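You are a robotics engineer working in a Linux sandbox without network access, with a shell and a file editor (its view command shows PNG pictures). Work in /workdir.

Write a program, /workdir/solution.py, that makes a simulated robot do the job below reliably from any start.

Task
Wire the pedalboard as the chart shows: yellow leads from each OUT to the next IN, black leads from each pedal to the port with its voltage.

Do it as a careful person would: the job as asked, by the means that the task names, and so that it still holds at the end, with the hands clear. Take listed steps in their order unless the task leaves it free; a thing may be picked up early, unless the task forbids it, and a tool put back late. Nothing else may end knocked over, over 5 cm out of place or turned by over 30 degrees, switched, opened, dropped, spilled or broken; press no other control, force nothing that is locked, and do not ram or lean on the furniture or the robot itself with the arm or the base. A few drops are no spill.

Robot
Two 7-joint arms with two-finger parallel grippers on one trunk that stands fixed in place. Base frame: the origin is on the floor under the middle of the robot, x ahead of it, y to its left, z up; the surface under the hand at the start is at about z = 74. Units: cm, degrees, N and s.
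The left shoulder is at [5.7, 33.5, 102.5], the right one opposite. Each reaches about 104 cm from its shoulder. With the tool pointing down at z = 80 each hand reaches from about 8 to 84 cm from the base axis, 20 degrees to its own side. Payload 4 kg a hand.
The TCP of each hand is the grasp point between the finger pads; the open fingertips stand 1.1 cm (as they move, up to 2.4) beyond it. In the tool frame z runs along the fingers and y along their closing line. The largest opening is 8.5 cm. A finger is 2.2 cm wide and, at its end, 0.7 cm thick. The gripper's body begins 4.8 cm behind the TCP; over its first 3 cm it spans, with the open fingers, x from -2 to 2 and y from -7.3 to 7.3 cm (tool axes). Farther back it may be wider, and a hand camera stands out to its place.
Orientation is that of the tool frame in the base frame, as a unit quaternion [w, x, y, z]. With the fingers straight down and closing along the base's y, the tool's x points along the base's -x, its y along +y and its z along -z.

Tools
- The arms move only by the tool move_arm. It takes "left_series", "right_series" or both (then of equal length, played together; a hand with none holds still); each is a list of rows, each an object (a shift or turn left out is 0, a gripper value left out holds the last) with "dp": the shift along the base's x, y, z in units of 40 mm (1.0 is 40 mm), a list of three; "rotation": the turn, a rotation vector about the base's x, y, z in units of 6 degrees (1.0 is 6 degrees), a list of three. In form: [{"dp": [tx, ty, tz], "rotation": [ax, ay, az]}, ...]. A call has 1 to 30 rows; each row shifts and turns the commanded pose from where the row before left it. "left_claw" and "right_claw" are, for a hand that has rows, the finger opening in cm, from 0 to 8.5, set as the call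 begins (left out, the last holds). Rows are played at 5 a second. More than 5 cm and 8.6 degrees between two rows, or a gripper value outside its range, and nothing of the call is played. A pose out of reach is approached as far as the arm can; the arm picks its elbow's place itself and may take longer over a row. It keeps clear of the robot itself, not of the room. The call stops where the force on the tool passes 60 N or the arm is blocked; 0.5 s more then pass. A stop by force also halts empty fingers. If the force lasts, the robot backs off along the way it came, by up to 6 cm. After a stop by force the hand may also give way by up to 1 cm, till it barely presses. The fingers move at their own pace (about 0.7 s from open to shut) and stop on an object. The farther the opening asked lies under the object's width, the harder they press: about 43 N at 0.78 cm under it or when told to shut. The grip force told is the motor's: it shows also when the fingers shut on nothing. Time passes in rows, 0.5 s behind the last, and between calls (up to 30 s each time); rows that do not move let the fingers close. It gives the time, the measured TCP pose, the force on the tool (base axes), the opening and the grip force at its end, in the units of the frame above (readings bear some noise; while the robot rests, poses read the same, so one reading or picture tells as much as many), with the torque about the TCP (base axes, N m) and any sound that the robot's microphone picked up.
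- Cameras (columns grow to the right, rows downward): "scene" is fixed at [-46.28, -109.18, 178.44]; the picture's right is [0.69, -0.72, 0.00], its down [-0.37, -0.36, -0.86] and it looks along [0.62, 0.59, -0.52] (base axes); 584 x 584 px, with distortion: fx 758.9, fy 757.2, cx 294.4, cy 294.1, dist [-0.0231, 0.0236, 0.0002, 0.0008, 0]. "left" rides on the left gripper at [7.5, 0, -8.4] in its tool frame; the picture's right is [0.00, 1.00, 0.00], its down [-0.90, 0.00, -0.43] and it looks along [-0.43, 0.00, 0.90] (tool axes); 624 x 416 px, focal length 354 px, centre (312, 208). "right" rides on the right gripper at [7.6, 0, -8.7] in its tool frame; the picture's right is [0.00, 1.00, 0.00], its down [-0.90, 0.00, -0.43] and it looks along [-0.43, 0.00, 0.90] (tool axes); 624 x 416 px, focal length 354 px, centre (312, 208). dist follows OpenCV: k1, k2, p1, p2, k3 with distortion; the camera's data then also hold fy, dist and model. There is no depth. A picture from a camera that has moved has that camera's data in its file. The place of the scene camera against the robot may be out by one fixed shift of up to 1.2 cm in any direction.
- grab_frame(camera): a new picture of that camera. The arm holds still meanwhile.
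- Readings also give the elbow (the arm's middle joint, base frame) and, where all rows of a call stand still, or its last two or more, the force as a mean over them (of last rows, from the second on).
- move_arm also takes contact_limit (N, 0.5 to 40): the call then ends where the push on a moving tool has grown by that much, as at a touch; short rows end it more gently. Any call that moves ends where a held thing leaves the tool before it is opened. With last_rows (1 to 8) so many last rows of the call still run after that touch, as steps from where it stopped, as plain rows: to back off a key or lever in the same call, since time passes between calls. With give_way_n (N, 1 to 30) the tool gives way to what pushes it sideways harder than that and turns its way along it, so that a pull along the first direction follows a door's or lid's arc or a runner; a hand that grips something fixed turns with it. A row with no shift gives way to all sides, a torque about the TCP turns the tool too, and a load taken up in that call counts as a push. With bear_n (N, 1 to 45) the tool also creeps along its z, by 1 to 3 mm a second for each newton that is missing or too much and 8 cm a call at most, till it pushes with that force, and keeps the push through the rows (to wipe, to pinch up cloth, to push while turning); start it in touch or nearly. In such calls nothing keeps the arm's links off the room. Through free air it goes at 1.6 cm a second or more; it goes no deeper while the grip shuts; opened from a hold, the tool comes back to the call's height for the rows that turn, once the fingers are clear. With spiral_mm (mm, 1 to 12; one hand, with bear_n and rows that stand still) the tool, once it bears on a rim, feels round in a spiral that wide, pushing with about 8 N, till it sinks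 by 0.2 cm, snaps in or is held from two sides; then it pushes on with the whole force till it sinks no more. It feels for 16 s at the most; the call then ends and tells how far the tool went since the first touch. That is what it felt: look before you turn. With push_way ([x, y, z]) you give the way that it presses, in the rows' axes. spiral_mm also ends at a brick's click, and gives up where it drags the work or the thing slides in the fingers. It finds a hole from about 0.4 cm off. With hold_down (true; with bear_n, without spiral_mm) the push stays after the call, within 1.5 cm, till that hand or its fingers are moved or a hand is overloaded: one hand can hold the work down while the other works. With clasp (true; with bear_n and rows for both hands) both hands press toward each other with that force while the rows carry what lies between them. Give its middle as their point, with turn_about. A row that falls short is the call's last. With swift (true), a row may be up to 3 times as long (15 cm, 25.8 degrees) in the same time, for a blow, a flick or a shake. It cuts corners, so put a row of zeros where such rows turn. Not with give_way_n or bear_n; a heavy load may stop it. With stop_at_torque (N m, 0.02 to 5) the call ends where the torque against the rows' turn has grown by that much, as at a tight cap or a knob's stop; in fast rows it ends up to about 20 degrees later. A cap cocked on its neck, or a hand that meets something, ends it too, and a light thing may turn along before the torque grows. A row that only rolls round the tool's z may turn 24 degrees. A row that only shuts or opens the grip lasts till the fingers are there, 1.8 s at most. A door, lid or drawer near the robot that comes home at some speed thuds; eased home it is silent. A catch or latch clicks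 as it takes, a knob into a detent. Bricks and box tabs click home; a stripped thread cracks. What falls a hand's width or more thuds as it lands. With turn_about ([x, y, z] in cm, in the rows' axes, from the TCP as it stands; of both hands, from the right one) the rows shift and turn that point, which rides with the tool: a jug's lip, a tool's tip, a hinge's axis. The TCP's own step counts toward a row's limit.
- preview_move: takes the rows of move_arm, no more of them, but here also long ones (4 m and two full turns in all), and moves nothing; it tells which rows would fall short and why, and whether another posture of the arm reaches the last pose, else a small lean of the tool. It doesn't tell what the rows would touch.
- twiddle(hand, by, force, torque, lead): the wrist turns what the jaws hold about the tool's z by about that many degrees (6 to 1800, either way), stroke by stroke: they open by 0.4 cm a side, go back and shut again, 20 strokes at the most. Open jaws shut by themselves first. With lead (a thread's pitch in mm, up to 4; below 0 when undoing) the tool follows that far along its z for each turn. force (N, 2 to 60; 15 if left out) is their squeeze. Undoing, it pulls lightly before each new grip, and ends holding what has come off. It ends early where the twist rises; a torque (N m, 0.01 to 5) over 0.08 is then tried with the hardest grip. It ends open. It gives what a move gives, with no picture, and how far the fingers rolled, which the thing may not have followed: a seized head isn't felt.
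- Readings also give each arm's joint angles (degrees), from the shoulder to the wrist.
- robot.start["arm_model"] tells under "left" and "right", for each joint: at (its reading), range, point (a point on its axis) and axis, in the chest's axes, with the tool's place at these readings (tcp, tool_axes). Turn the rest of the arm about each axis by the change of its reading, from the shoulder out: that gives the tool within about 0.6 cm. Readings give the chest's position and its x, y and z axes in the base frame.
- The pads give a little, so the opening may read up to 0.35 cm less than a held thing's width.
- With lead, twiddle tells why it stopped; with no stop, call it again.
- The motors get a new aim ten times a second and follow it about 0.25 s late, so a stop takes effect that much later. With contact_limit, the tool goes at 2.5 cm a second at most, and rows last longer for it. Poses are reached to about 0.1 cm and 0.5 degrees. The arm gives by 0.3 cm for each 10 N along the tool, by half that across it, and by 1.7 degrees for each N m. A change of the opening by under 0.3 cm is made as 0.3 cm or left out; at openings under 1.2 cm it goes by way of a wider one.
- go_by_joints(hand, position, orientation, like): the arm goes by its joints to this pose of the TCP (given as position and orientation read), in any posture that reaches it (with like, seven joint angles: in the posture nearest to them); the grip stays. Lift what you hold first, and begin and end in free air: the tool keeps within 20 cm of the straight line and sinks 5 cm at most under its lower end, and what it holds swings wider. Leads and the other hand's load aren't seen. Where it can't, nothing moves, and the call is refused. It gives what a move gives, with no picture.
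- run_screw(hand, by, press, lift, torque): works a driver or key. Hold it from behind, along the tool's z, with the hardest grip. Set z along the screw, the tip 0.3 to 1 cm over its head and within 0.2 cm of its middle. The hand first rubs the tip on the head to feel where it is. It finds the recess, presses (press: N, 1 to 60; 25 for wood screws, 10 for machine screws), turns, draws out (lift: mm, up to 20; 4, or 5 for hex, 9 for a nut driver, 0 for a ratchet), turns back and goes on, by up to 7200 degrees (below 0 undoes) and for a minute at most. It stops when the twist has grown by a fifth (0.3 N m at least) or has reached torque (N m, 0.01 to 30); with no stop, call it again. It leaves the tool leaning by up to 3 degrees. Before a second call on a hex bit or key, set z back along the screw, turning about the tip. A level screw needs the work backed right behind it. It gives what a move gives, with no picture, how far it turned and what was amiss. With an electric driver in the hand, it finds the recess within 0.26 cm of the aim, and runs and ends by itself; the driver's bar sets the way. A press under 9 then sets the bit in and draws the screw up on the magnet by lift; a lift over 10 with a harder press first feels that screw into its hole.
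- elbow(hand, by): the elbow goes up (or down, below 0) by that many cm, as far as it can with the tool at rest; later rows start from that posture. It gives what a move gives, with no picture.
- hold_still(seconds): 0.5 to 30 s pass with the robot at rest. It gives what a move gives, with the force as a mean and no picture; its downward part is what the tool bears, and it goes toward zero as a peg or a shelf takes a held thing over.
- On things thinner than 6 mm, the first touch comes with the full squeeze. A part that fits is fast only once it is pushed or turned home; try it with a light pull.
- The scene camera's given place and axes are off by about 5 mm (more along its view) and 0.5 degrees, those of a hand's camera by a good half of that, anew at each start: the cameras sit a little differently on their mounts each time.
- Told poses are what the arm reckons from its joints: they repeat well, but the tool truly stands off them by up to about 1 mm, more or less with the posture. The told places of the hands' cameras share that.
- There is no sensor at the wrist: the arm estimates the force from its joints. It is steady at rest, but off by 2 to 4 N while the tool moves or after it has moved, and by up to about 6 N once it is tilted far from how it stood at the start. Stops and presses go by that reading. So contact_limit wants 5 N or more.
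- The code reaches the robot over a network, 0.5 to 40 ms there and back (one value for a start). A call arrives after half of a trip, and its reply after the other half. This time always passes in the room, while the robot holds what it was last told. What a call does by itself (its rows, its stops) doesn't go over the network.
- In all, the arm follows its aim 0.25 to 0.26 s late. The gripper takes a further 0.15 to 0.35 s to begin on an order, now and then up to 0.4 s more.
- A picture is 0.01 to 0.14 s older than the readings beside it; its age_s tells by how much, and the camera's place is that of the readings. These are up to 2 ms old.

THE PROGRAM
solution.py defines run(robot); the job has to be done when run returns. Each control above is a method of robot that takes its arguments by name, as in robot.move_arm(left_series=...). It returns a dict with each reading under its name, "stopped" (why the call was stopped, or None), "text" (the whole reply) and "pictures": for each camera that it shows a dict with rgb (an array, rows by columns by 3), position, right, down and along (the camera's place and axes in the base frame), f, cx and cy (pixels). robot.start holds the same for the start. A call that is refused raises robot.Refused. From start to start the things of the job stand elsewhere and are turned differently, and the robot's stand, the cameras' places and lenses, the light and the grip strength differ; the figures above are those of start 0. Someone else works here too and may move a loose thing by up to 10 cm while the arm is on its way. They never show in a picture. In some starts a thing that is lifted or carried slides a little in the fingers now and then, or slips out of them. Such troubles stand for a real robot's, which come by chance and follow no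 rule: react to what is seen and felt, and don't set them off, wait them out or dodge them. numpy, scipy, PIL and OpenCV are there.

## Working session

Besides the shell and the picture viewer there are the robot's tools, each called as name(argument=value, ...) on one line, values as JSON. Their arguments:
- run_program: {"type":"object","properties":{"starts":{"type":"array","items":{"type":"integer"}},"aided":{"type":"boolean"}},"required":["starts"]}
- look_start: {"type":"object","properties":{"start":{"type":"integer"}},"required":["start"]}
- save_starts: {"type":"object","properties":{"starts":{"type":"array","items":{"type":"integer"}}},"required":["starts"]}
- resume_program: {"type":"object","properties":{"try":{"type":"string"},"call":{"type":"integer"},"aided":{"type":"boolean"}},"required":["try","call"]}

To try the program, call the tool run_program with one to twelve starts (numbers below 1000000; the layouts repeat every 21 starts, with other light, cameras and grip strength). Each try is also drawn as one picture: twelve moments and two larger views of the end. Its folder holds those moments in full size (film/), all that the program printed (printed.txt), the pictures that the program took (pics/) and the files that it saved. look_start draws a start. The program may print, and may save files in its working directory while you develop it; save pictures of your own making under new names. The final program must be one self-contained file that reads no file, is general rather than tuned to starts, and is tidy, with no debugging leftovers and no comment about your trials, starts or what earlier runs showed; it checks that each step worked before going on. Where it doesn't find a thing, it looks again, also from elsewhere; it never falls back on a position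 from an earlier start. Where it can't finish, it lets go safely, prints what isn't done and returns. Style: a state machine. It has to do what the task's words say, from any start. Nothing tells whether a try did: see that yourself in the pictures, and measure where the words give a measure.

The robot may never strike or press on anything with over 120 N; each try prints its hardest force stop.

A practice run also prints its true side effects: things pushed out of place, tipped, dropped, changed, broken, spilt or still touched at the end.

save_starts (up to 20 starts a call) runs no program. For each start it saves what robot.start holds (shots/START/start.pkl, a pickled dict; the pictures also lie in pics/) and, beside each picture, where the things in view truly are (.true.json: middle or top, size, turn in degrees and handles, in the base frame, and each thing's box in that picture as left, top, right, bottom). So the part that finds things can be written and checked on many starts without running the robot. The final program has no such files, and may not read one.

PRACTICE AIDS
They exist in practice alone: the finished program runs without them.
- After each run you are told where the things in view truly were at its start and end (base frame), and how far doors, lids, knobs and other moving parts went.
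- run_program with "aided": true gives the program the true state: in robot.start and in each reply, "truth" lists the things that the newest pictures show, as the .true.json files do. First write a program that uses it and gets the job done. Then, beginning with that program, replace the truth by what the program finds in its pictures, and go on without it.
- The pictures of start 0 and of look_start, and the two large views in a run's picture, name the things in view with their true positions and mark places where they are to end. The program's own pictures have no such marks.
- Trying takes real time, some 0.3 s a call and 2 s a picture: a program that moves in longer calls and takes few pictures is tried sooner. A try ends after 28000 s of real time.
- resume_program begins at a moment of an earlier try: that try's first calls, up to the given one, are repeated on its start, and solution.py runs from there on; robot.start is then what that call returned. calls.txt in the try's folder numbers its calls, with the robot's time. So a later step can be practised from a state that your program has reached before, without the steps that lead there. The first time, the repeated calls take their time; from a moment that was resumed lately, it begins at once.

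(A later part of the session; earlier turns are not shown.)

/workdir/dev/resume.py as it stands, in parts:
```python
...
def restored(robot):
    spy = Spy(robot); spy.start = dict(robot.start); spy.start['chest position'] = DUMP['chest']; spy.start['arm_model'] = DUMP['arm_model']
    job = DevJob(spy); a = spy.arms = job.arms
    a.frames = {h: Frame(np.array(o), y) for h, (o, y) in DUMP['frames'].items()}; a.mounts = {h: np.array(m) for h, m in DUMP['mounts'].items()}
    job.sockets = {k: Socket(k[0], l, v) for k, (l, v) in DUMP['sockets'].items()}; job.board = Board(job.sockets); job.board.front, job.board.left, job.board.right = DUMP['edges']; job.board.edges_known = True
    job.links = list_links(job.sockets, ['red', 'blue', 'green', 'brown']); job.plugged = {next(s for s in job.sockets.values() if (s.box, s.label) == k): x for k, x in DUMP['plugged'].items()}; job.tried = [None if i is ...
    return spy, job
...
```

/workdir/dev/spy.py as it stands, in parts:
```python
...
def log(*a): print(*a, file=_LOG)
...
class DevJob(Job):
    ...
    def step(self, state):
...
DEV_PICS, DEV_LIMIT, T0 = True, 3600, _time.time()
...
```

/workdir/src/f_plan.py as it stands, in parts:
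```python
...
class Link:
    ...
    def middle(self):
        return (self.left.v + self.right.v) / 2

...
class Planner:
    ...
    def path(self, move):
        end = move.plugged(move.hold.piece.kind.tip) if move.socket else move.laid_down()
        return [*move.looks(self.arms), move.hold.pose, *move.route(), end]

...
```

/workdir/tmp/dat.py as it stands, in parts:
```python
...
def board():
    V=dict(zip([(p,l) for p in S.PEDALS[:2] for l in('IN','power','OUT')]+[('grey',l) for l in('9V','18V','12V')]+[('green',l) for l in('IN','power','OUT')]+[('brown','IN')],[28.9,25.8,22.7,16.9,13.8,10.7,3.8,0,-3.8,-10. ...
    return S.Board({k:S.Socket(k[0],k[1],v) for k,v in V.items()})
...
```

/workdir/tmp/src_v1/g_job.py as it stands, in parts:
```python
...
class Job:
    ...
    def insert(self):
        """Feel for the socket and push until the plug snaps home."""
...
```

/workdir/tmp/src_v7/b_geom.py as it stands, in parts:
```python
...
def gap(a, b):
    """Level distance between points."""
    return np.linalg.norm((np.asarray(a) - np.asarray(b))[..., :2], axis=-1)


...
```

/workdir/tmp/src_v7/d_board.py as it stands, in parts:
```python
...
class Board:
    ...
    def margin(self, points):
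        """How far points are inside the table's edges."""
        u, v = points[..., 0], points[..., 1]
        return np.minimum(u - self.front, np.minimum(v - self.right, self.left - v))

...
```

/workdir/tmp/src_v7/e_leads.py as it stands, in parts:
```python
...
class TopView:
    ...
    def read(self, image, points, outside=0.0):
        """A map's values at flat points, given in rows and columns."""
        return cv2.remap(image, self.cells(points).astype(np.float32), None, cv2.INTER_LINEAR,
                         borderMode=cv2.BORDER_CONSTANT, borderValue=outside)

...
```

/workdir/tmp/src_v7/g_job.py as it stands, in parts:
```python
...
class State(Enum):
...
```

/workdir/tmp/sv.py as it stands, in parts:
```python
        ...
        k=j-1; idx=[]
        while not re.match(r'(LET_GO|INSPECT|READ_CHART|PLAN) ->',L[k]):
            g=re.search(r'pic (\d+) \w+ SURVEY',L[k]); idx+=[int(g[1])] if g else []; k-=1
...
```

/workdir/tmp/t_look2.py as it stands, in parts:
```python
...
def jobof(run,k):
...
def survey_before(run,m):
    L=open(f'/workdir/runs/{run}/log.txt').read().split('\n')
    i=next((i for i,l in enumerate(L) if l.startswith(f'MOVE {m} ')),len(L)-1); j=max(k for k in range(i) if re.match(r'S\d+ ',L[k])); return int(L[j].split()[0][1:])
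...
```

```bash
cd /workdir && ls -la dev; cat dev/resume*.py 2>/dev/null | head -60
```

```text
total 80
drwxr-xr-x  2 agent agent 4096 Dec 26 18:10 .
drwxr-xr-x 10 agent agent 4096 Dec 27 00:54 ..
-rw-r--r--  1 agent agent  369 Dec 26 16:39 build.py
-rw-r--r--  1 agent agent 1384 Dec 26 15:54 e1.py
-rw-r--r--  1 agent agent 1596 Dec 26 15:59 e2.py
-rw-r--r--  1 agent agent  880 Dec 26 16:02 e3.py
-rw-r--r--  1 agent agent 1373 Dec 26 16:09 e4.py
-rw-r--r--  1 agent agent 2283 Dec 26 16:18 e5.py
-rw-r--r--  1 agent agent 1234 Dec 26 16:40 g1.py
-rw-r--r--  1 agent agent 7104 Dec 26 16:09 lib0.py
-rw-r--r--  1 agent agent 1724 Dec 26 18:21 resume.py
-rw-r--r--  1 agent agent 5917 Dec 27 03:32 spy.py
-rw-r--r--  1 agent agent 1307 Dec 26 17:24 x1.py
-rw-r--r--  1 agent agent 1668 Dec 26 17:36 x2.py
-rw-r--r--  1 agent agent 2284 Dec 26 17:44 x3.py
-rw-r--r--  1 agent agent 2355 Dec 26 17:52 x4.py
-rw-r--r--  1 agent agent 2579 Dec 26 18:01 x5.py
-rw-r--r--  1 agent agent 2404 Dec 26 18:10 x6.py
"""usage: resume.py RUN SURVEY extra.py  -> solution.py = core + spy + restored state (DUMP) + extra"""
import sys,pickle,numpy as np
sys.path.insert(0,'/workdir/dev'); import build
run,k=sys.argv[1],int(sys.argv[2]); D=pickle.load(open(f'/workdir/runs/{run}/s{k:03d}.pkl','rb'))
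T=lambda x:np.asarray(x).tolist()
DUMP=dict(sockets={k:(l,float(v)) for k,(l,v) in D['sockets'].items()},edges=T(D['edges']),plugged=D['plugged'],frames={h:(T(o),float(y)) for h,(o,y) in D['frames'].items()},mounts={h:T(m) for h,m in D['mounts'].items()},arm_model={h:{k:T(x) for k,x in D['arm_model'][h].items()} for h in ('left','right')},chest=T(D['chest']),tried=D['tried'],call=D['call'])
code='''
DUMP=%r
def restored(robot):
    spy = Spy(robot); spy.start = dict(robot.start); spy.start['chest position'] = DUMP['chest']; spy.start['arm_model'] = DUMP['arm_model']
    job = DevJob(spy); a = spy.arms = job.arms
    a.frames = {h: Frame(np.array(o), y) for h, (o, y) in DUMP['frames'].items()}; a.mounts = {h: np.array(m) for h, m in DUMP['mounts'].items()}
    job.sockets = {k: Socket(k[0], l, v) for k, (l, v) in DUMP['sockets'].items()}; job.board = Board(job.sockets); job.board.front, job.board.left, job.board.right = DUMP['edges']; job.board.edges_known = True
    job.links = list_links(job.sockets, ['red', 'blue', 'green', 'brown']); job.plugged = {next(s for s in job.sockets.values() if (s.box, s.label) == k): x for k, x in DUMP['plugged'].items()}; job.tried = [None if i is None else job.links[i] for i in DUMP['tried']]
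    return spy, job
'''%DUMP
open('/workdir/solution.py','w').write(build.core()+open('/workdir/dev/spy.py').read()+code+''.join(open(f).read() for f in sys.argv[3:]))
print('survey call',D['call'])
```

```bash
cd /workdir && cat > dev/x7.py <<'E'
def run(robot):
    spy, job = restored(robot); state = State.SURVEY
    try:
        while state is not State.DONE: state = job.step(state)
    except Exception: log(_tb.format_exc()); print(_tb.format_exc()[-600:])
    print('moves', len(job.made), 'setbacks', len(job.setbacks), 'plugged', len(job.plugged), 'open', len(job.open_links), 'sim %.0f' % spy.last['time'], 'wall %.0f' % (_time.time() - T0))
E
cat > tmp/rs.py <<'E'
import sys,os; sys.path.insert(0,'/workdir/tmp')
from t_look2 import survey_before
os.system(f'python3 /workdir/dev/resume.py {sys.argv[1]} {survey_before(sys.argv[1],int(sys.argv[2]))} /workdir/dev/x7.py')
E
python3 tmp/rs.py 023_start126 11; grep -n "MOVE 11 " -B8 runs/023_start126/log.txt | cut -c1-150; sed -n 1,5p runs/023_start126/calls.txt
```

```text
survey call 289
473-   #288 pic 102 left SURVEY 
474-   #289 pic 103 right SURVEY 
475-SURVEY -> PLAN cpu 15.5 
476-S10 edges [-20.8  57.3 -61.9] ok=True
477-      yellow Plug(-8.96 -57.54 0.70 y-91 p0 m0.98) Plug(-8.39 -24.76 0.70 y89 p0 m0.98)
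478-      black Plug(-2.96 -15.40 0.55 y71 p0 m0.71) Plug(-2.82 -51.85 0.55 y-89 p0 m0.92)
479-      black Plug(-4.04 -18.37 0.55 y79 p0 m0.83) Plug(-10.13 -52.99 0.55 y-102 p0 m0.85)
480-PLAN -> LOOK cpu 0.2 
481:MOVE 11 right black Plug(-10.13 -52.99 0.55 y-102 p0 m0.85) tilt0 turn0 roll10 -> lay (-16 -57 y-108) (-16 -57 y-108)
1 10.8 s go_by_joints
2 23.1 s go_by_joints
3 24.5 s move_arm
4 24.5 s grab_frame
5 24.5 s grab_frame
```

resume_program(try="runs/023_start126", call=289)

```text
start 126: the program ran to its end; ended at 1128 s after 234 calls; force stops 0; side effects: none; picture: runs/024_start126/film.png
truly, at the start (base frame, cm): patch lead middle [53.7, 21.0, 74.4]; patch plug middle [55.0, 38.3, 74.7], turned -4.0 degrees; patch plug middle [52.5, 3.7, 74.7], turned -4.0 degrees; patch lead middle [68.0, 26.3, 74.4]; patch plug middle [68.9, 43.6, 74.7], turned -3.0 degrees; patch plug middle [67.1, 8.9, 74.7], turned -3.0 degrees; patch lead middle [63.7, 23.3, 74.4]; patch plug middle [64.8, 40.6, 74.7], turned -4.0 degrees; patch plug middle [62.6, 6.0, 74.7], turned -4.0 degrees; power lead middle [67.6, -20.1, 74.3]; power plug middle [66.8, -1.7, 74.5], turned 0.0 degrees; power plug middle [65.9, -38.2, 74.6], turned -19.0 degrees; power lead middle [68.5, -35.3, 74.3]; power plug middle [68.8, -16.8, 74.6], turned 1.0 degrees; power plug middle [68.2, -53.9, 74.5], turned -1.0 degrees; power lead middle [62.8, -23.7, 74.3]
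truly, at the end (base frame, cm): patch lead middle [60.4, 18.0, 76.7]; patch plug middle [70.2, 20.3, 78.1], turned -90.0 degrees; patch plug middle [70.2, 14.5, 78.1], turned 90.0 degrees; patch lead middle [60.4, -22.5, 77.0]; patch plug middle [70.2, -19.3, 78.1], turned -90.0 degrees; patch plug middle [70.2, -26.6, 78.1], turned 90.0 degrees; patch lead middle [62.5, -2.3, 77.0]; patch plug middle [70.2, 8.3, 78.1], turned -89.0 degrees; patch plug middle [70.2, -13.1, 78.1], turned 90.0 degrees; power lead middle [59.8, -9.1, 76.1]; power plug middle [69.2, -2.4, 78.1], turned -90.0 degrees; power plug middle [69.2, -16.2, 78.0], turned 90.0 degrees; power lead middle [60.3, 2.5, 76.8]; power plug middle [69.2, 11.4, 78.0], turned -84.0 degrees; power plug middle [69.2, -6.2, 78.1], turned 90.0 degrees; power lead middle [60.8, 12.7, 77.0]
moves 10 setbacks 0 plugged 12 open 0 sim 1128 wall 1672
```

```bash
cd /workdir && python3 tmp/br.py 024_start126; sed -n 1,60p runs/024_start126/log.txt | cut -c1-220; python3 - <<'E'
import re
s=open('tmp/sv.py').read()
s=s.replace("while not re.match(r'(LET_GO|INSPECT|READ_CHART|PLAN) ->',L[k]):","while k>=0 and not re.match(r'(LET_GO|INSPECT|READ_CHART|PLAN) ->',L[k]):")
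open('tmp/sv.py','w').write(s)
E
python3 tmp/sv.py 024_start126:11,12,13,14,15,16,17,18
```

```text
== 024_start126
11 rB(-3,-52,y-89)>H(-15,-39,y-90) | 12 lB(-14,-2,y89)t12>blue12V | 13 rB(-14,-15,y-117)t12>grey12V | 14 rB(-6,-16,y81)t12>grey18V | 15 rY(-9,-50,y-83)>(-7,-59,y-86) | 16 rBc(-10,-23,y-98)>(-13,-22,y-100) | 17 rYc(-12,-35,y91)>(-7,-33,y89) | 18 rB(-11,-30,y-88)t12>green18V | 19 rY(-8,-24,y94)t20>greenOUT | 20 rY(-16,-41,y-88)t20>brownIN
   #1 t=640.0 move l[-25.04 18.66 41.01] [0 8 0] op1.88 F[0 -3 1] q[-23 26 -79 75 -148 -93 -50] r[-25.08 -27.26 40.99] [0 8 0] op1.95 F[3 1 0] q[-49 18 -77 80 -158 -88 -26]   
   #2 pic 0 left SURVEY 
   #3 pic 1 right SURVEY 
   #4 t=643.3 move l[-24.95 27.7 41.07] [0 8 0] op1.88 F[-2 -3 0] q[-43 24 -85 79 -150 -92 -38] r[-24.87 -18.38 40.98] [0 8 0] op1.95 F[2 1 -3] q[-29 20 -72 77 -156 -90 -39]   
   #5 pic 2 left SURVEY 
   #6 pic 3 right SURVEY 
   #7 t=650.2 move l[-24.99 6.8 40.97] [0 8 0] op1.88 F[-1 -2 0] q[5 32 -69 63 -142 -99 -62] r[-24.98 -39.14 41.04] [0 8 0] op1.95 F[0 2 -3] q[-67 22 -81 79 -157 -89 -10]   
   #8 pic 4 left SURVEY 
   #9 pic 5 right SURVEY 
SURVEY -> PLAN cpu 14.3 
S0 edges [-20.8  57.3 -61.9] ok=True
      yellow Plug(-8.89 -57.38 0.70 y-91 p0 m0.98) Plug(-8.39 -24.62 0.70 y89 p0 m0.98)
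      black Plug(-2.88 -15.16 0.55 y72 p0 m0.78) Plug(-2.76 -51.68 0.55 y-89 p0 m0.92)
      black Plug(-10.00 -52.70 0.55 y-102 p0 m0.80) Plug(-3.82 -18.64 0.55 y79 p0 m0.82)
PLAN -> LOOK cpu 0.6 
MOVE 11 right black Plug(-2.76 -51.68 0.55 y-89 p0 m0.92) tilt0 turn0 roll0 -> lay HOIST(-9 -15 y-90) HOIST(-15 0 y-90) HOIST(-15 0 y-90) (-15 -39 y-90)
   #11 t=661.9 move l[-28.85 46.09 36.11] [0 5 0] op1.88 F[-1 -1 1] q[-76 33 -98 90 -145 -90 -20] r[-9.9 -51.7 15.55] [-90 0 0] op1.95 F[1 3 -3] q[-38 50 -37 67 -151 -72 -88]   
   #12 pic 6 right LOOK 
   #13 t=663.2 move l[-28.85 46.26 36.09] [0 5 0] op1.88 F[-1 -1 2] q[-76 33 -98 90 -145 -90 -20] r[-2.72 -51.77 9.43] [-90 0 0] op1.95 F[2 3 0] q[-30 62 -35 50 -148 -75 -86]   
   #14 pic 7 right LOOK 
LOOK -> GRASP cpu 0.4 
   seen Plug(-2.62 -51.84 0.55 y-90 p0 m0.86)
   #15 t=666.1 move r[-2.64 -51.73 3.99] [-90 0 0] op1.95 F[1 1 -3] q[-31 66 -34 53 -147 -69 -88] {'contact_limit': 14.0}  
   #16 t=668.9 move r[-2.66 -51.73 2.42] [-90 0 0] op1.95 F[1 2 -1] q[-31 67 -33 53 -147 -67 -88] {'contact_limit': 6.0} STOP stopped in row 10 (right hand): the force on the tool changed by as much as was asked; the com
   #17 t=669.6 move r[-2.65 -51.73 2.42] [-90 0 0] op1.95 F[1 2 -2] q[-31 67 -33 53 -147 -67 -88]   
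   #18 t=670.9 move r[-2.62 -51.72 2.53] [-90 0 0] op1.07 F[2 2 -1] q[-31 67 -34 53 -147 -68 -88]   
GRASP -> CARRY cpu 0.0 
   #19 t=699.8 move r[-14.1 -3.8 46.58] [-90 0 30] op1.07 F[1 0 -3] q[14 23 -41 62 -142 -81 -139] {'contact_limit': 14.0}  
   #20 t=725.4 move r[-14.86 -39.23 8.34] [-90 0 0] op1.07 F[3 4 -3] q[-32 47 -38 91 -146 -54 -108] {'contact_limit': 14.0}  
CARRY -> LAY_DOWN cpu 0.1 
   #21 t=727.9 move r[-14.83 -39.22 3.58] [-90 0 0] op1.07 F[0 2 -1] q[-30 51 -35 93 -143 -48 -110] {'contact_limit': 14.0}  
LAY_DOWN -> LET_GO cpu 0.0 
   #22 t=729.0 move r[-14.83 -39.22 3.58] [-90 0 0] op1.95 F[0 2 -1] q[-30 51 -35 93 -143 -48 -110]   
   #23 t=735.6 move r[-17.87 -39.2 16.48] [-90 0 0] op1.95 F[0 0 -3] q[-36 38 -42 92 -152 -62 -103] {'contact_limit': 14.0}  
LET_GO -> SURVEY cpu 0.0 
   #24 t=738.5 move l[-25.05 18.71 40.95] [0 8 0] op1.88 F[0 0 2] q[-22 26 -78 75 -148 -94 -50] r[-25.01 -27.28 41. ] [0 8 0] op1.95 F[2 1 -4] q[-52 21 -84 81 -155 -89 -29]   
   #25 pic 8 left SURVEY 
   #26 pic 9 right SURVEY 
SURVEY -> PLAN cpu 2.7 
S1 edges [-20.8  57.3 -61.9] ok=True
      yellow Plug(-8.92 -57.31 0.70 y-90 p0 m0.98) Plug(-8.39 -24.79 0.70 y88 p0 m0.96)
      black Plug(-14.32 -2.50 0.55 y89 p0 m0.93) Plug(-14.16 -39.07 0.55 y-111 p0 m0.94)
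      black Plug(-9.88 -52.29 0.55 y-102 p0 m0.83) Plug(-6.21 -15.68 0.55 y81 p0 m0.92)
PLAN -> LOOK cpu 0.4 
MOVE 12 left black Plug(-14.32 -2.50 0.55 y89 p0 m0.93) tilt12 turn0 roll0 -> blue 12V (-13 7 y90) (-13 7 y90) (-3 14 y0) (-3 14 y0)
   #28 t=744.6 move l[-21.45 -5.21 15.34] [89 12 0] op1.88 F[-1 -1 2] q[34 57 -36 52 -144 -89 -153] r[-28.74 -41.92 35.91] [0 5 0] op1.95 F[2 3 -1] q[-78 26 -90 90 -152 -85 -12]   
   #29 pic 10 left LOOK 
   #30 t=745.9 move l[-13.86 -4.31 9.52] [89 12 0] op1.88 F[-1 -2 1] q[33 68 -34 38 -141 -90 -143] r[-28.74 -41.94 36.01] [0 5 0] op1.95 F[1 3 -2] q[-78 27 -90 90 -152 -86 -12]   
   #31 pic 11 left LOOK 
LOOK -> GRASP cpu 0.3 
   seen Plug(-14.02 -2.69 0.55 y89 p0 m0.86)
   #32 t=748.8 move l[-14.08 -3.38 4.31] [89 12 0] op1.88 F[0 -1 2] q[31 69 -34 45 -140 -82 -146] {'contact_limit': 14.0}  
   #33 t=751.8 move l[-14.01 -3.36 2.67] [89 12 0] op1.88 F[-1 -1 3] q[32 71 -34 44 -140 -82 -146] {'contact_limit': 6.0} STOP stopped in row 11 (left hand): the force on the tool changed by as much as was asked; the com
   #34 t=752.5 move l[-14.09 -3.38 2.66] [89 12 0] op1.88 F[0 -1 2] q[32 71 -34 44 -140 -82 -146]   
   #35 t=753.6 move l[-14.12 -3.37 2.78] [89 12 0] op1.12 F[0 -1 1] q[32 71 -34 44 -140 -82 -146]   
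GRASP -> CARRY cpu 0.0 
   #36 t=766.2 move l[-4. 13.64 6.19] [0 12 0] op1.12 F[-1 -1 2] q[-2 63 -52 73 -120 -60 -57] {'contact_limit': 14.0}  
CARRY -> AIM cpu 0.0 
   #37 pic 12 left AIM 
   #38 t=766.9 move l[-4.15 13.47 6.37] [0 12 0] op1.12 F[0 -1 1] q[-1 62 -52 73 -120 -60 -58]   
```

View /workdir/tmp/v.png

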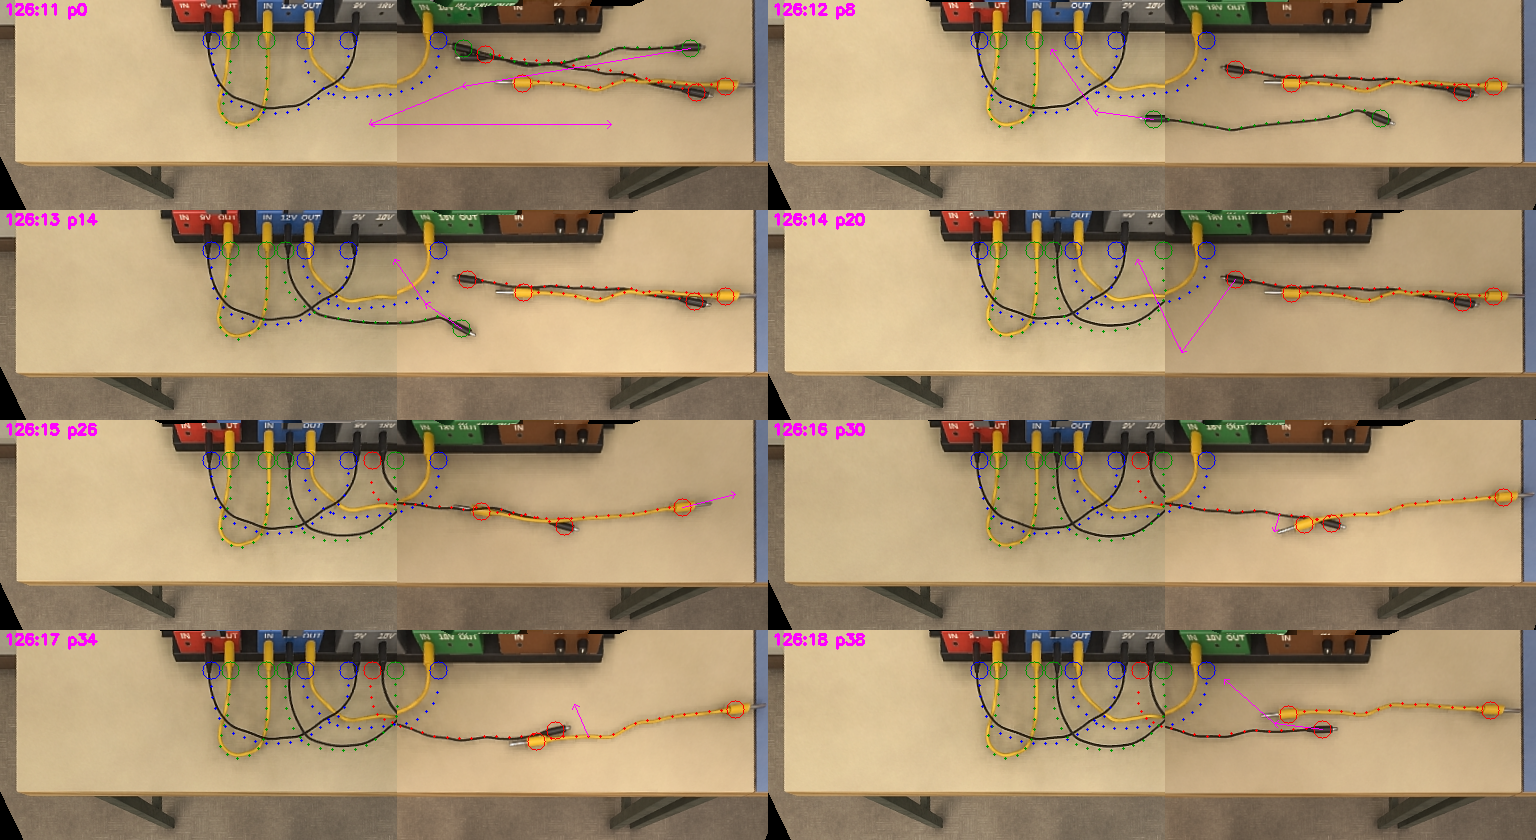

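```bash
cd /workdir; python3 tmp/rs.py 023_start147 25
```

```text
survey call 576
```

resume_program(try="runs/023_start147", call=576)

```text
start 147: the program ran to its end; ended at 1807 s after 282 calls; force stops 0; side effects: none; picture: runs/025_start147/film.png
truly, at the start (base frame, cm): patch lead middle [53.7, 21.0, 74.4]; patch plug middle [55.0, 38.3, 74.7], turned -4.0 degrees; patch plug middle [52.5, 3.7, 74.7], turned -4.0 degrees; patch lead middle [68.0, 26.3, 74.4]; patch plug middle [68.9, 43.6, 74.7], turned -3.0 degrees; patch plug middle [67.1, 8.9, 74.7], turned -3.0 degrees; patch lead middle [63.7, 23.3, 74.4]; patch plug middle [64.8, 40.6, 74.7], turned -4.0 degrees; patch plug middle [62.6, 6.0, 74.7], turned -4.0 degrees; power lead middle [67.6, -20.1, 74.3]; power plug middle [66.8, -1.7, 74.5], turned 0.0 degrees; power plug middle [65.9, -38.2, 74.6], turned -19.0 degrees; power lead middle [68.5, -35.3, 74.3]; power plug middle [68.8, -16.8, 74.6], turned 1.0 degrees; power plug middle [68.2, -53.9, 74.5], turned -1.0 degrees; power lead middle [62.8, -23.7, 74.3]
truly, at the end (base frame, cm): patch lead middle [60.4, 18.1, 76.8]; patch plug middle [70.2, 20.3, 78.1], turned -90.0 degrees; patch plug middle [70.2, 14.5, 78.1], turned 90.0 degrees; patch lead middle [60.4, -22.7, 77.0]; patch plug middle [70.2, -19.3, 78.1], turned -90.0 degrees; patch plug middle [70.2, -26.6, 78.1], turned 90.0 degrees; patch lead middle [62.5, -2.3, 76.9]; patch plug middle [70.2, 8.3, 78.1], turned -90.0 degrees; patch plug middle [70.2, -13.1, 78.1], turned 89.0 degrees; power lead middle [59.7, -8.9, 76.3]; power plug middle [69.2, -2.4, 78.1], turned -90.0 degrees; power plug middle [69.2, -16.2, 78.1], turned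 90.0 degrees; power lead middle [60.2, 2.0, 76.7]; power plug middle [69.2, 11.4, 78.1], turned -90.0 degrees; power plug middle [69.2, -6.2, 78.0], turned 89.0 degrees; power lead middle [60.6, 12.5, 77.1]
moves 12 setbacks 2 plugged 12 open 0 sim 1807 wall 2583
```

```bash
cd /workdir; python3 tmp/br.py 025_start147; python3 tmp/sv.py 025_start147:25,26,27,28,29,30,31,32,33,34
```

```text
== 025_start147
25 rB(-19,-58,y-117)T>H(-9,-31,y-80) | 26 lB(-13,6,y101)t12>blue12V | 27 rB(-10,-18,y-103)R>(-16,-15,y-104) | 28 rB(-16,-15,y-108)t12>grey12V !WITHDRAW | 29 lB(-16,-13,y-102)t20>grey12V | 30 rY(-15,-44,y-83)t24>(-16,-55,y-94) | 31 rB(-9,-14,y71)t12>grey18V | 32 rB(-12,-30,y-85)t12>green18V | 33 rY(-14,-22,y86)t20>greenOUT rock | 34 rYc(-19,-36,y-108)>(-10,-40,y-91) | 35 rY(-11,-42,y-74)t20>brownIN !CARRY | 36 rY(-11,-42,y-75)t20>brownIN spi rock
```

View /workdir/tmp/v.png

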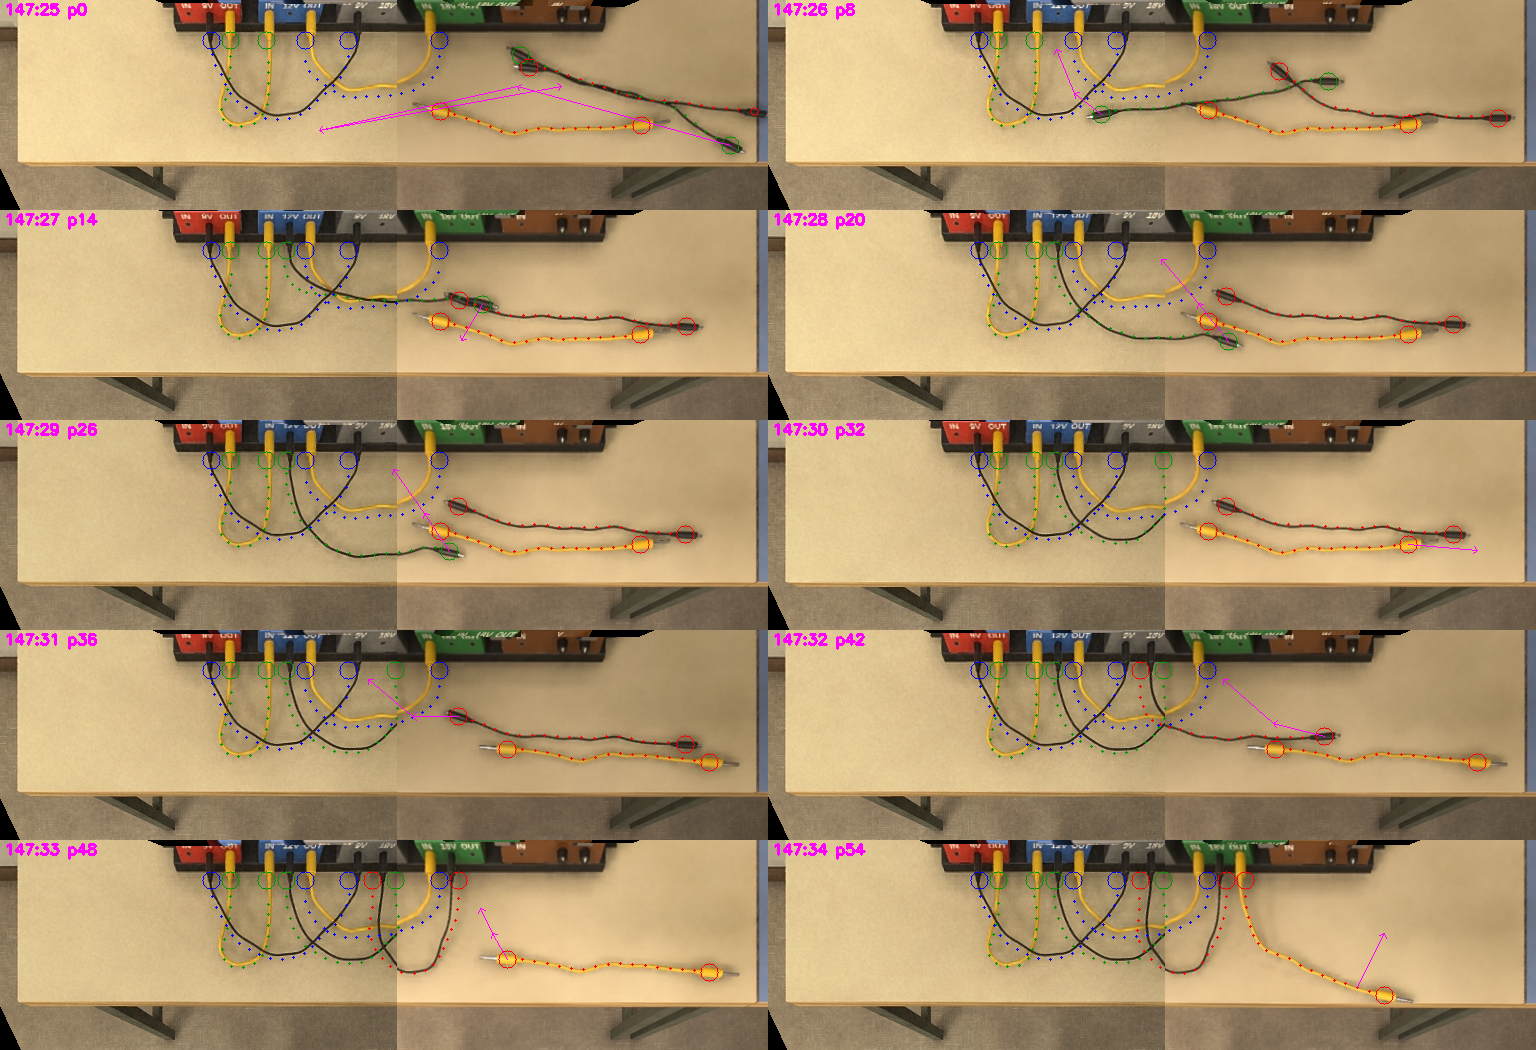

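```bash
cd /workdir && cat > tmp/t_swing.py <<'E'
import sys,glob,pickle,re; sys.path.insert(0,'/workdir/tmp')
from t_look2 import *
rows=[]
for run in sorted(sum([glob.glob('runs/'+a+'*') for a in sys.argv[1:]],[])):
    run=run[5:]; L=open(f'runs/{run}/log.txt').read()
    for g in re.finditer(r'^MOVE (\d+) \w+ (\w+) Plug\((\S+) (\S+) .*? -> (\w+ \w+) (.*)$',L,re.M):
        m=int(g[1]); 
        try: k=survey_before(run,m); a=jobof(run,k); b=jobof(run,k+1)
        except Exception: continue
        p=np.array([float(g[3]),float(g[4]),0]); la=min(a.planner.leads,key=lambda l:min(S.gap(q.middle,p) for q in l.plugs))
        if la.sockets: continue
        lb=[l for l in b.planner.leads if any(str(s)==g[5] for s in l.sockets)]
        if not lb or len(lb[0].sockets)>1: continue
        far=max(la.plugs,key=lambda q:S.gap(q.middle,p)); t=[q for q in lb[0].plugs if not q.socket][0]; so=list(lb[0].sockets)[0]
        st=re.findall(r'\((\S+) (\S+) y\S+\)',g[6])
        rows.append((g[2],a.board.margin(t.middle),'%s:%d %s head(%.0f,%.0f) tail(%.1f,%.0f) n%d lane %s way %.0f -> (%.1f,%.0f) m%.2f'%(run,m,g[5],p[0],p[1]-so.v,far.middle[0],far.middle[1]-so.v,len(st),st[0][0],abs(so.v-p[1]),t.middle[0],t.middle[1]-so.v,t.match)))
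for k in ('yellow','black'):
    r=sorted(x[1:] for x in rows if x[0]==k); print(k,len(r),np.percentile([x[0] for x in r],[0,5,10,25,50]).round(1))
    for x in r[:14 if k=='yellow' else 5]: print('  %.1f'%x[0],x[1])
E
python3 tmp/t_swing.py 020_ 021_ 022_ 023_ 024_ 025_
```

```text
yellow 139 [0.6 1.8 2.4 3.5 5. ]
  0.6 023_start71:19 green OUT head(-13,-6) tail(-17.7,-38) n3 lane -10 way 6 -> (-20.4,-22) m0.97
  0.7 025_start147:33 green OUT head(-14,-5) tail(-16.4,-37) n3 lane -10 way 5 -> (-20.1,-22) m0.97
  1.1 021_start76:8 blue IN head(-17,4) tail(-16.6,37) n3 lane -10 way 4 -> (-19.7,23) m0.97
  1.6 021_start90:19 green OUT head(-12,-1) tail(-17.1,-33) n3 lane -10 way 1 -> (-19.4,-24) m0.98
  1.7 021_start54:7 blue IN head(-18,-11) tail(-18.6,22) n3 lane -10 way 11 -> (-19.1,23) m0.98
  1.8 023_start71:8 blue IN head(-16,4) tail(-17.0,37) n3 lane -10 way 4 -> (-19.2,23) m0.98
  1.8 020_start55:5 blue IN head(-17,4) tail(-16.6,37) n3 lane -10 way 4 -> (-19.0,23) m0.99
  1.9 022_start67:20 green OUT head(-16,-5) tail(-15.8,-37) n3 lane -10 way 5 -> (-18.9,-24) m0.97
  1.9 021_start47:19 green OUT head(-13,-8) tail(-13.3,-39) n3 lane -10 way 8 -> (-18.9,-23) m0.98
  1.9 023_start75:6 blue IN head(-18,-11) tail(-18.6,22) n3 lane -10 way 11 -> (-19.1,23) m0.97
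  2.0 022_start72:6 blue IN head(-16,4) tail(-16.2,37) n3 lane -10 way 4 -> (-18.8,23) m0.98
  2.0 020_start62:7 blue IN head(-17,4) tail(-16.3,37) n3 lane -10 way 4 -> (-18.8,23) m0.98
  2.3 020_start56:18 green OUT head(-16,-8) tail(-13.2,-40) n3 lane -10 way 8 -> (-18.5,-23) m0.96
  2.3 020_start62:37 green OUT head(-16,-5) tail(-14.6,-37) n3 lane -10 way 5 -> (-18.5,-23) m0.97
black 144 [2.8 4.1 5.1 5.7 6.6]
  2.8 021_start83:20 grey 18V head(-16,-0) tail(-17.3,-31) n3 lane -10 way 0 -> (-18.0,-28) m0.94
  3.2 023_start153:15 blue 12V head(-17,-1) tail(-17.2,-33) n3 lane -10 way 1 -> (-17.6,-28) m0.92
  3.3 022_start66:11 red 9V head(-16,1) tail(-17.1,-31) n3 lane -10 way 1 -> (-17.5,-28) m0.96
  3.4 020_start55:7 red 9V head(-16,-29) tail(-17.1,-67) n4 lane -18 way 29 -> (-17.4,-28) m0.95
  3.5 021_start76:10 red 9V head(-16,-29) tail(-17.1,-67) n4 lane -18 way 29 -> (-17.3,-28) m0.96
```

```bash
cd /workdir && cat tmp/t_ins.py; python3 tmp/t_ins.py black 023_ | cut -c1-200 | head -120
```

```text
import sys,re,glob
kind=sys.argv[1]; runs=sorted(sum([glob.glob('/workdir/runs/'+a+'*') for a in sys.argv[2:]],[]))
for run in runs:
    T=open(run+'/log.txt').read().split('MOVE ')[1:]
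    for t in T:
        h=t.split('\n')[0]
        if kind not in h or '-> lay' in h or 'CARRY -> AIM' not in t: continue
        body=t[t.index('CARRY -> AIM'):]; body=re.split(r'-> (LET_GO|WITHDRAW)',body)[0]
        P=re.findall(r'#\d+ t=\S+ move [lr]\[(\S+) +(\S+) +(\S+) ?\] \[ ?(\S+) (\S+) (\S+)\] op\S+ F\[(\S+) (\S+) (\S+)\](.*)',body)
        if not P: continue
        u0,v0,h0=map(float,P[0][:3]); s=''
        for p in P[1:7]:
            tag='S' if "'bear_n': 9" in p[9] else 'R' if 'bear_n' in p[9] else 'p' if 'contact' in p[9] else None
            if tag: s+=' %s%.2f'%(tag,float(p[0])-u0-0.6)+('(%.2f,%.2f)'%(float(p[1])-v0,float(p[2])-h0) if tag=='S' else '')+('|' if 'STOP' in p[9] else '[%s]'%p[6])+('SNAP' if 'snap' in p[9] else '')
        ok='snap' in body
        print(run[-2:],h.split()[0],h.split()[1][0],re.search(r'tilt(\S+)',h)[1],h.split('-> ')[1].split(' (')[0].replace(' ',''),'p'+re.search(r'seen.* p(\S+)',t)[1],'sl'+re.search(r'slide (\S+)',t)[1],s,'' if ok else 'FAIL')
26 9 l 12 red9V p0 sl0.32  p1.07[-22]SNAP 
26 10 l 12 grey9V p0 sl0.20  p1.05|SNAP 
26 43 r 28 blue12V p0 sl0.00  p1.11[-19]SNAP 
26 44 r 12 grey12V p-21 sl0.32  p1.22[-16]SNAP 
32 10 l 12 red9V p0 sl0.04  p1.06[-20]SNAP 
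32 12 l 12 grey9V p0 sl0.36  p0.93|SNAP 
32 15 l 20 blue12V p0 sl0.00  p0.60| FAIL
32 16 l 12 blue12V p0 sl-0.04  p1.00|SNAP 
32 17 l 20 grey12V p0 sl0.32  p0.95|SNAP 
32 18 l 12 grey18V p0 sl0.00  p1.03[-22]SNAP 
32 22 l 12 green18V p0 sl0.20  p0.93[-22]SNAP 
47 9 l 12 red9V p0 sl0.52  p1.08[-18]SNAP 
47 10 l 12 grey9V p15 sl-0.92  p1.46| FAIL
47 11 r 12 grey9V p-8 sl0.28  p0.10| FAIL
47 12 l 20 grey9V p0 sl0.04  p1.13[-22]SNAP 
53 10 l 12 red9V p0 sl-0.12  p1.06[-15]SNAP 
53 12 l 12 grey9V p0 sl0.16  p0.97[-19]SNAP 
53 15 l 12 blue12V p0 sl0.04  p1.21[-17]SNAP 
53 16 l 12 grey12V p0 sl0.20  p0.90[-19]SNAP 
53 19 l 12 grey18V p0 sl0.08  p1.13[-15]SNAP 
53 23 l 12 green18V p0 sl0.20  p0.94[-20]SNAP 
65 9 l 6 red9V p2 sl0.36  p-0.41| FAIL
65 10 l 12 red9V p0 sl0.24  p0.81| FAIL
65 11 l 20 red9V p0 sl0.08  p1.19[-19]SNAP 
65 12 l 12 grey9V p0 sl0.16  p0.47| FAIL
65 13 r 12 grey9V p3 sl-0.40  p0.65| FAIL
65 14 l 12 grey9V p-20 sl-0.20  p1.18| FAIL
65 15 l 20 grey9V p-13 sl-0.44  p-0.39| S-0.04(0.18,0.16)| p0.06| FAIL
65 16 r 20 grey9V p0 sl0.20  p1.07[-20]SNAP 
65 17 r 28 blue12V p0 sl-0.04  p0.61| FAIL
65 18 l 12 blue12V p0 sl0.44  p0.85|SNAP 
65 21 r 12 grey12V p0 sl0.16  p0.91|SNAP 
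65 22 r 12 grey18V p0 sl0.08  p1.00|SNAP 
65 24 r 12 green18V p0 sl0.16  p1.00|SNAP 
68 10 r 28 red9V p0 sl0.00  p0.63| FAIL
68 11 l 12 red9V p0 sl-0.04  p1.00[-20]SNAP 
68 12 r 12 grey9V p0 sl0.12  p1.03|SNAP 
68 14 r 12 blue12V p0 sl0.52  p1.34[-13]SNAP 
68 16 r 12 grey12V p0 sl0.16  p0.93|SNAP 
68 18 r 12 grey18V p0 sl0.04  p0.98|SNAP 
68 19 r 12 green18V p0 sl-0.08  p0.86|SNAP 
70 10 l 12 red9V p0 sl0.16  p0.92|SNAP 
70 11 r 12 grey9V p0 sl-0.08  p0.90|SNAP 
70 12 r 20 blue12V p0 sl0.24  p1.10[-19]SNAP 
70 13 r 12 grey12V p0 sl0.20  p1.05|SNAP 
70 14 r 12 grey18V p0 sl0.24  p1.10[-21]SNAP 
70 16 r 12 green18V p0 sl0.20  p0.96|SNAP 
71 11 l 12 red9V p0 sl0.48  p1.32[-19]SNAP 
71 12 r 12 grey9V p0 sl0.00  p0.96|SNAP 
71 14 r 20 blue12V p0 sl0.28  p1.09[-20]SNAP 
71 15 r 12 grey12V p0 sl0.16  p1.07|SNAP 
71 17 r 12 grey18V p0 sl0.24  p1.13[-18]SNAP 
71 18 r 12 green18V p0 sl-0.12  p0.89|SNAP 
73 11 l 12 red9V p0 sl0.00  p1.11|SNAP 
73 13 l 12 grey9V p0 sl0.28  p0.96|SNAP 
73 15 r 28 blue12V p0 sl0.16  p0.99[-19]SNAP 
73 16 r 12 grey12V p0 sl0.08  p0.95[-22]SNAP 
73 20 r 28 grey18V p0 sl0.20  p0.92|SNAP 
73 21 r 12 green18V p0 sl0.28  p1.19[-21]SNAP 
75 10 l 12 red9V p0 sl0.12  p1.10[-19]SNAP 
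75 11 r 12 grey9V p0 sl0.08  p1.00|SNAP 
75 12 r 20 blue12V p0 sl0.16  p1.08[-19]SNAP 
75 14 r 12 grey12V p0 sl0.12  p1.05[-21]SNAP 
75 15 r 12 grey18V p0 sl0.16  p0.95|SNAP 
75 18 r 12 green18V p0 sl0.00  p0.90|SNAP 
80 10 l 6 red9V p0 sl0.28  p0.90|SNAP 
80 11 r 12 grey9V p0 sl0.24  p0.84|SNAP 
80 12 r 20 blue12V p0 sl0.24  p1.05|SNAP 
80 13 r 12 grey12V p0 sl0.28  p0.98[-18]SNAP 
80 15 r 12 grey18V p0 sl0.20  p1.09[-20]SNAP 
80 17 r 12 green18V p0 sl0.16  p0.92|SNAP 
82 9 r 20 red9V p0 sl0.04  p1.10[-17]SNAP 
82 10 r 12 grey9V p0 sl0.24  p1.05[-20]SNAP 
82 11 r 12 blue12V p0 sl0.08  p1.21[-17]SNAP 
82 12 r 12 grey12V p0 sl0.24  p1.09|SNAP 
82 14 r 12 grey18V p0 sl-0.08  p0.58| FAIL
82 15 r 20 grey18V p0 sl0.20  p1.20[-19]SNAP 
82 17 r 12 green18V p0 sl0.16  p0.93|SNAP 
```

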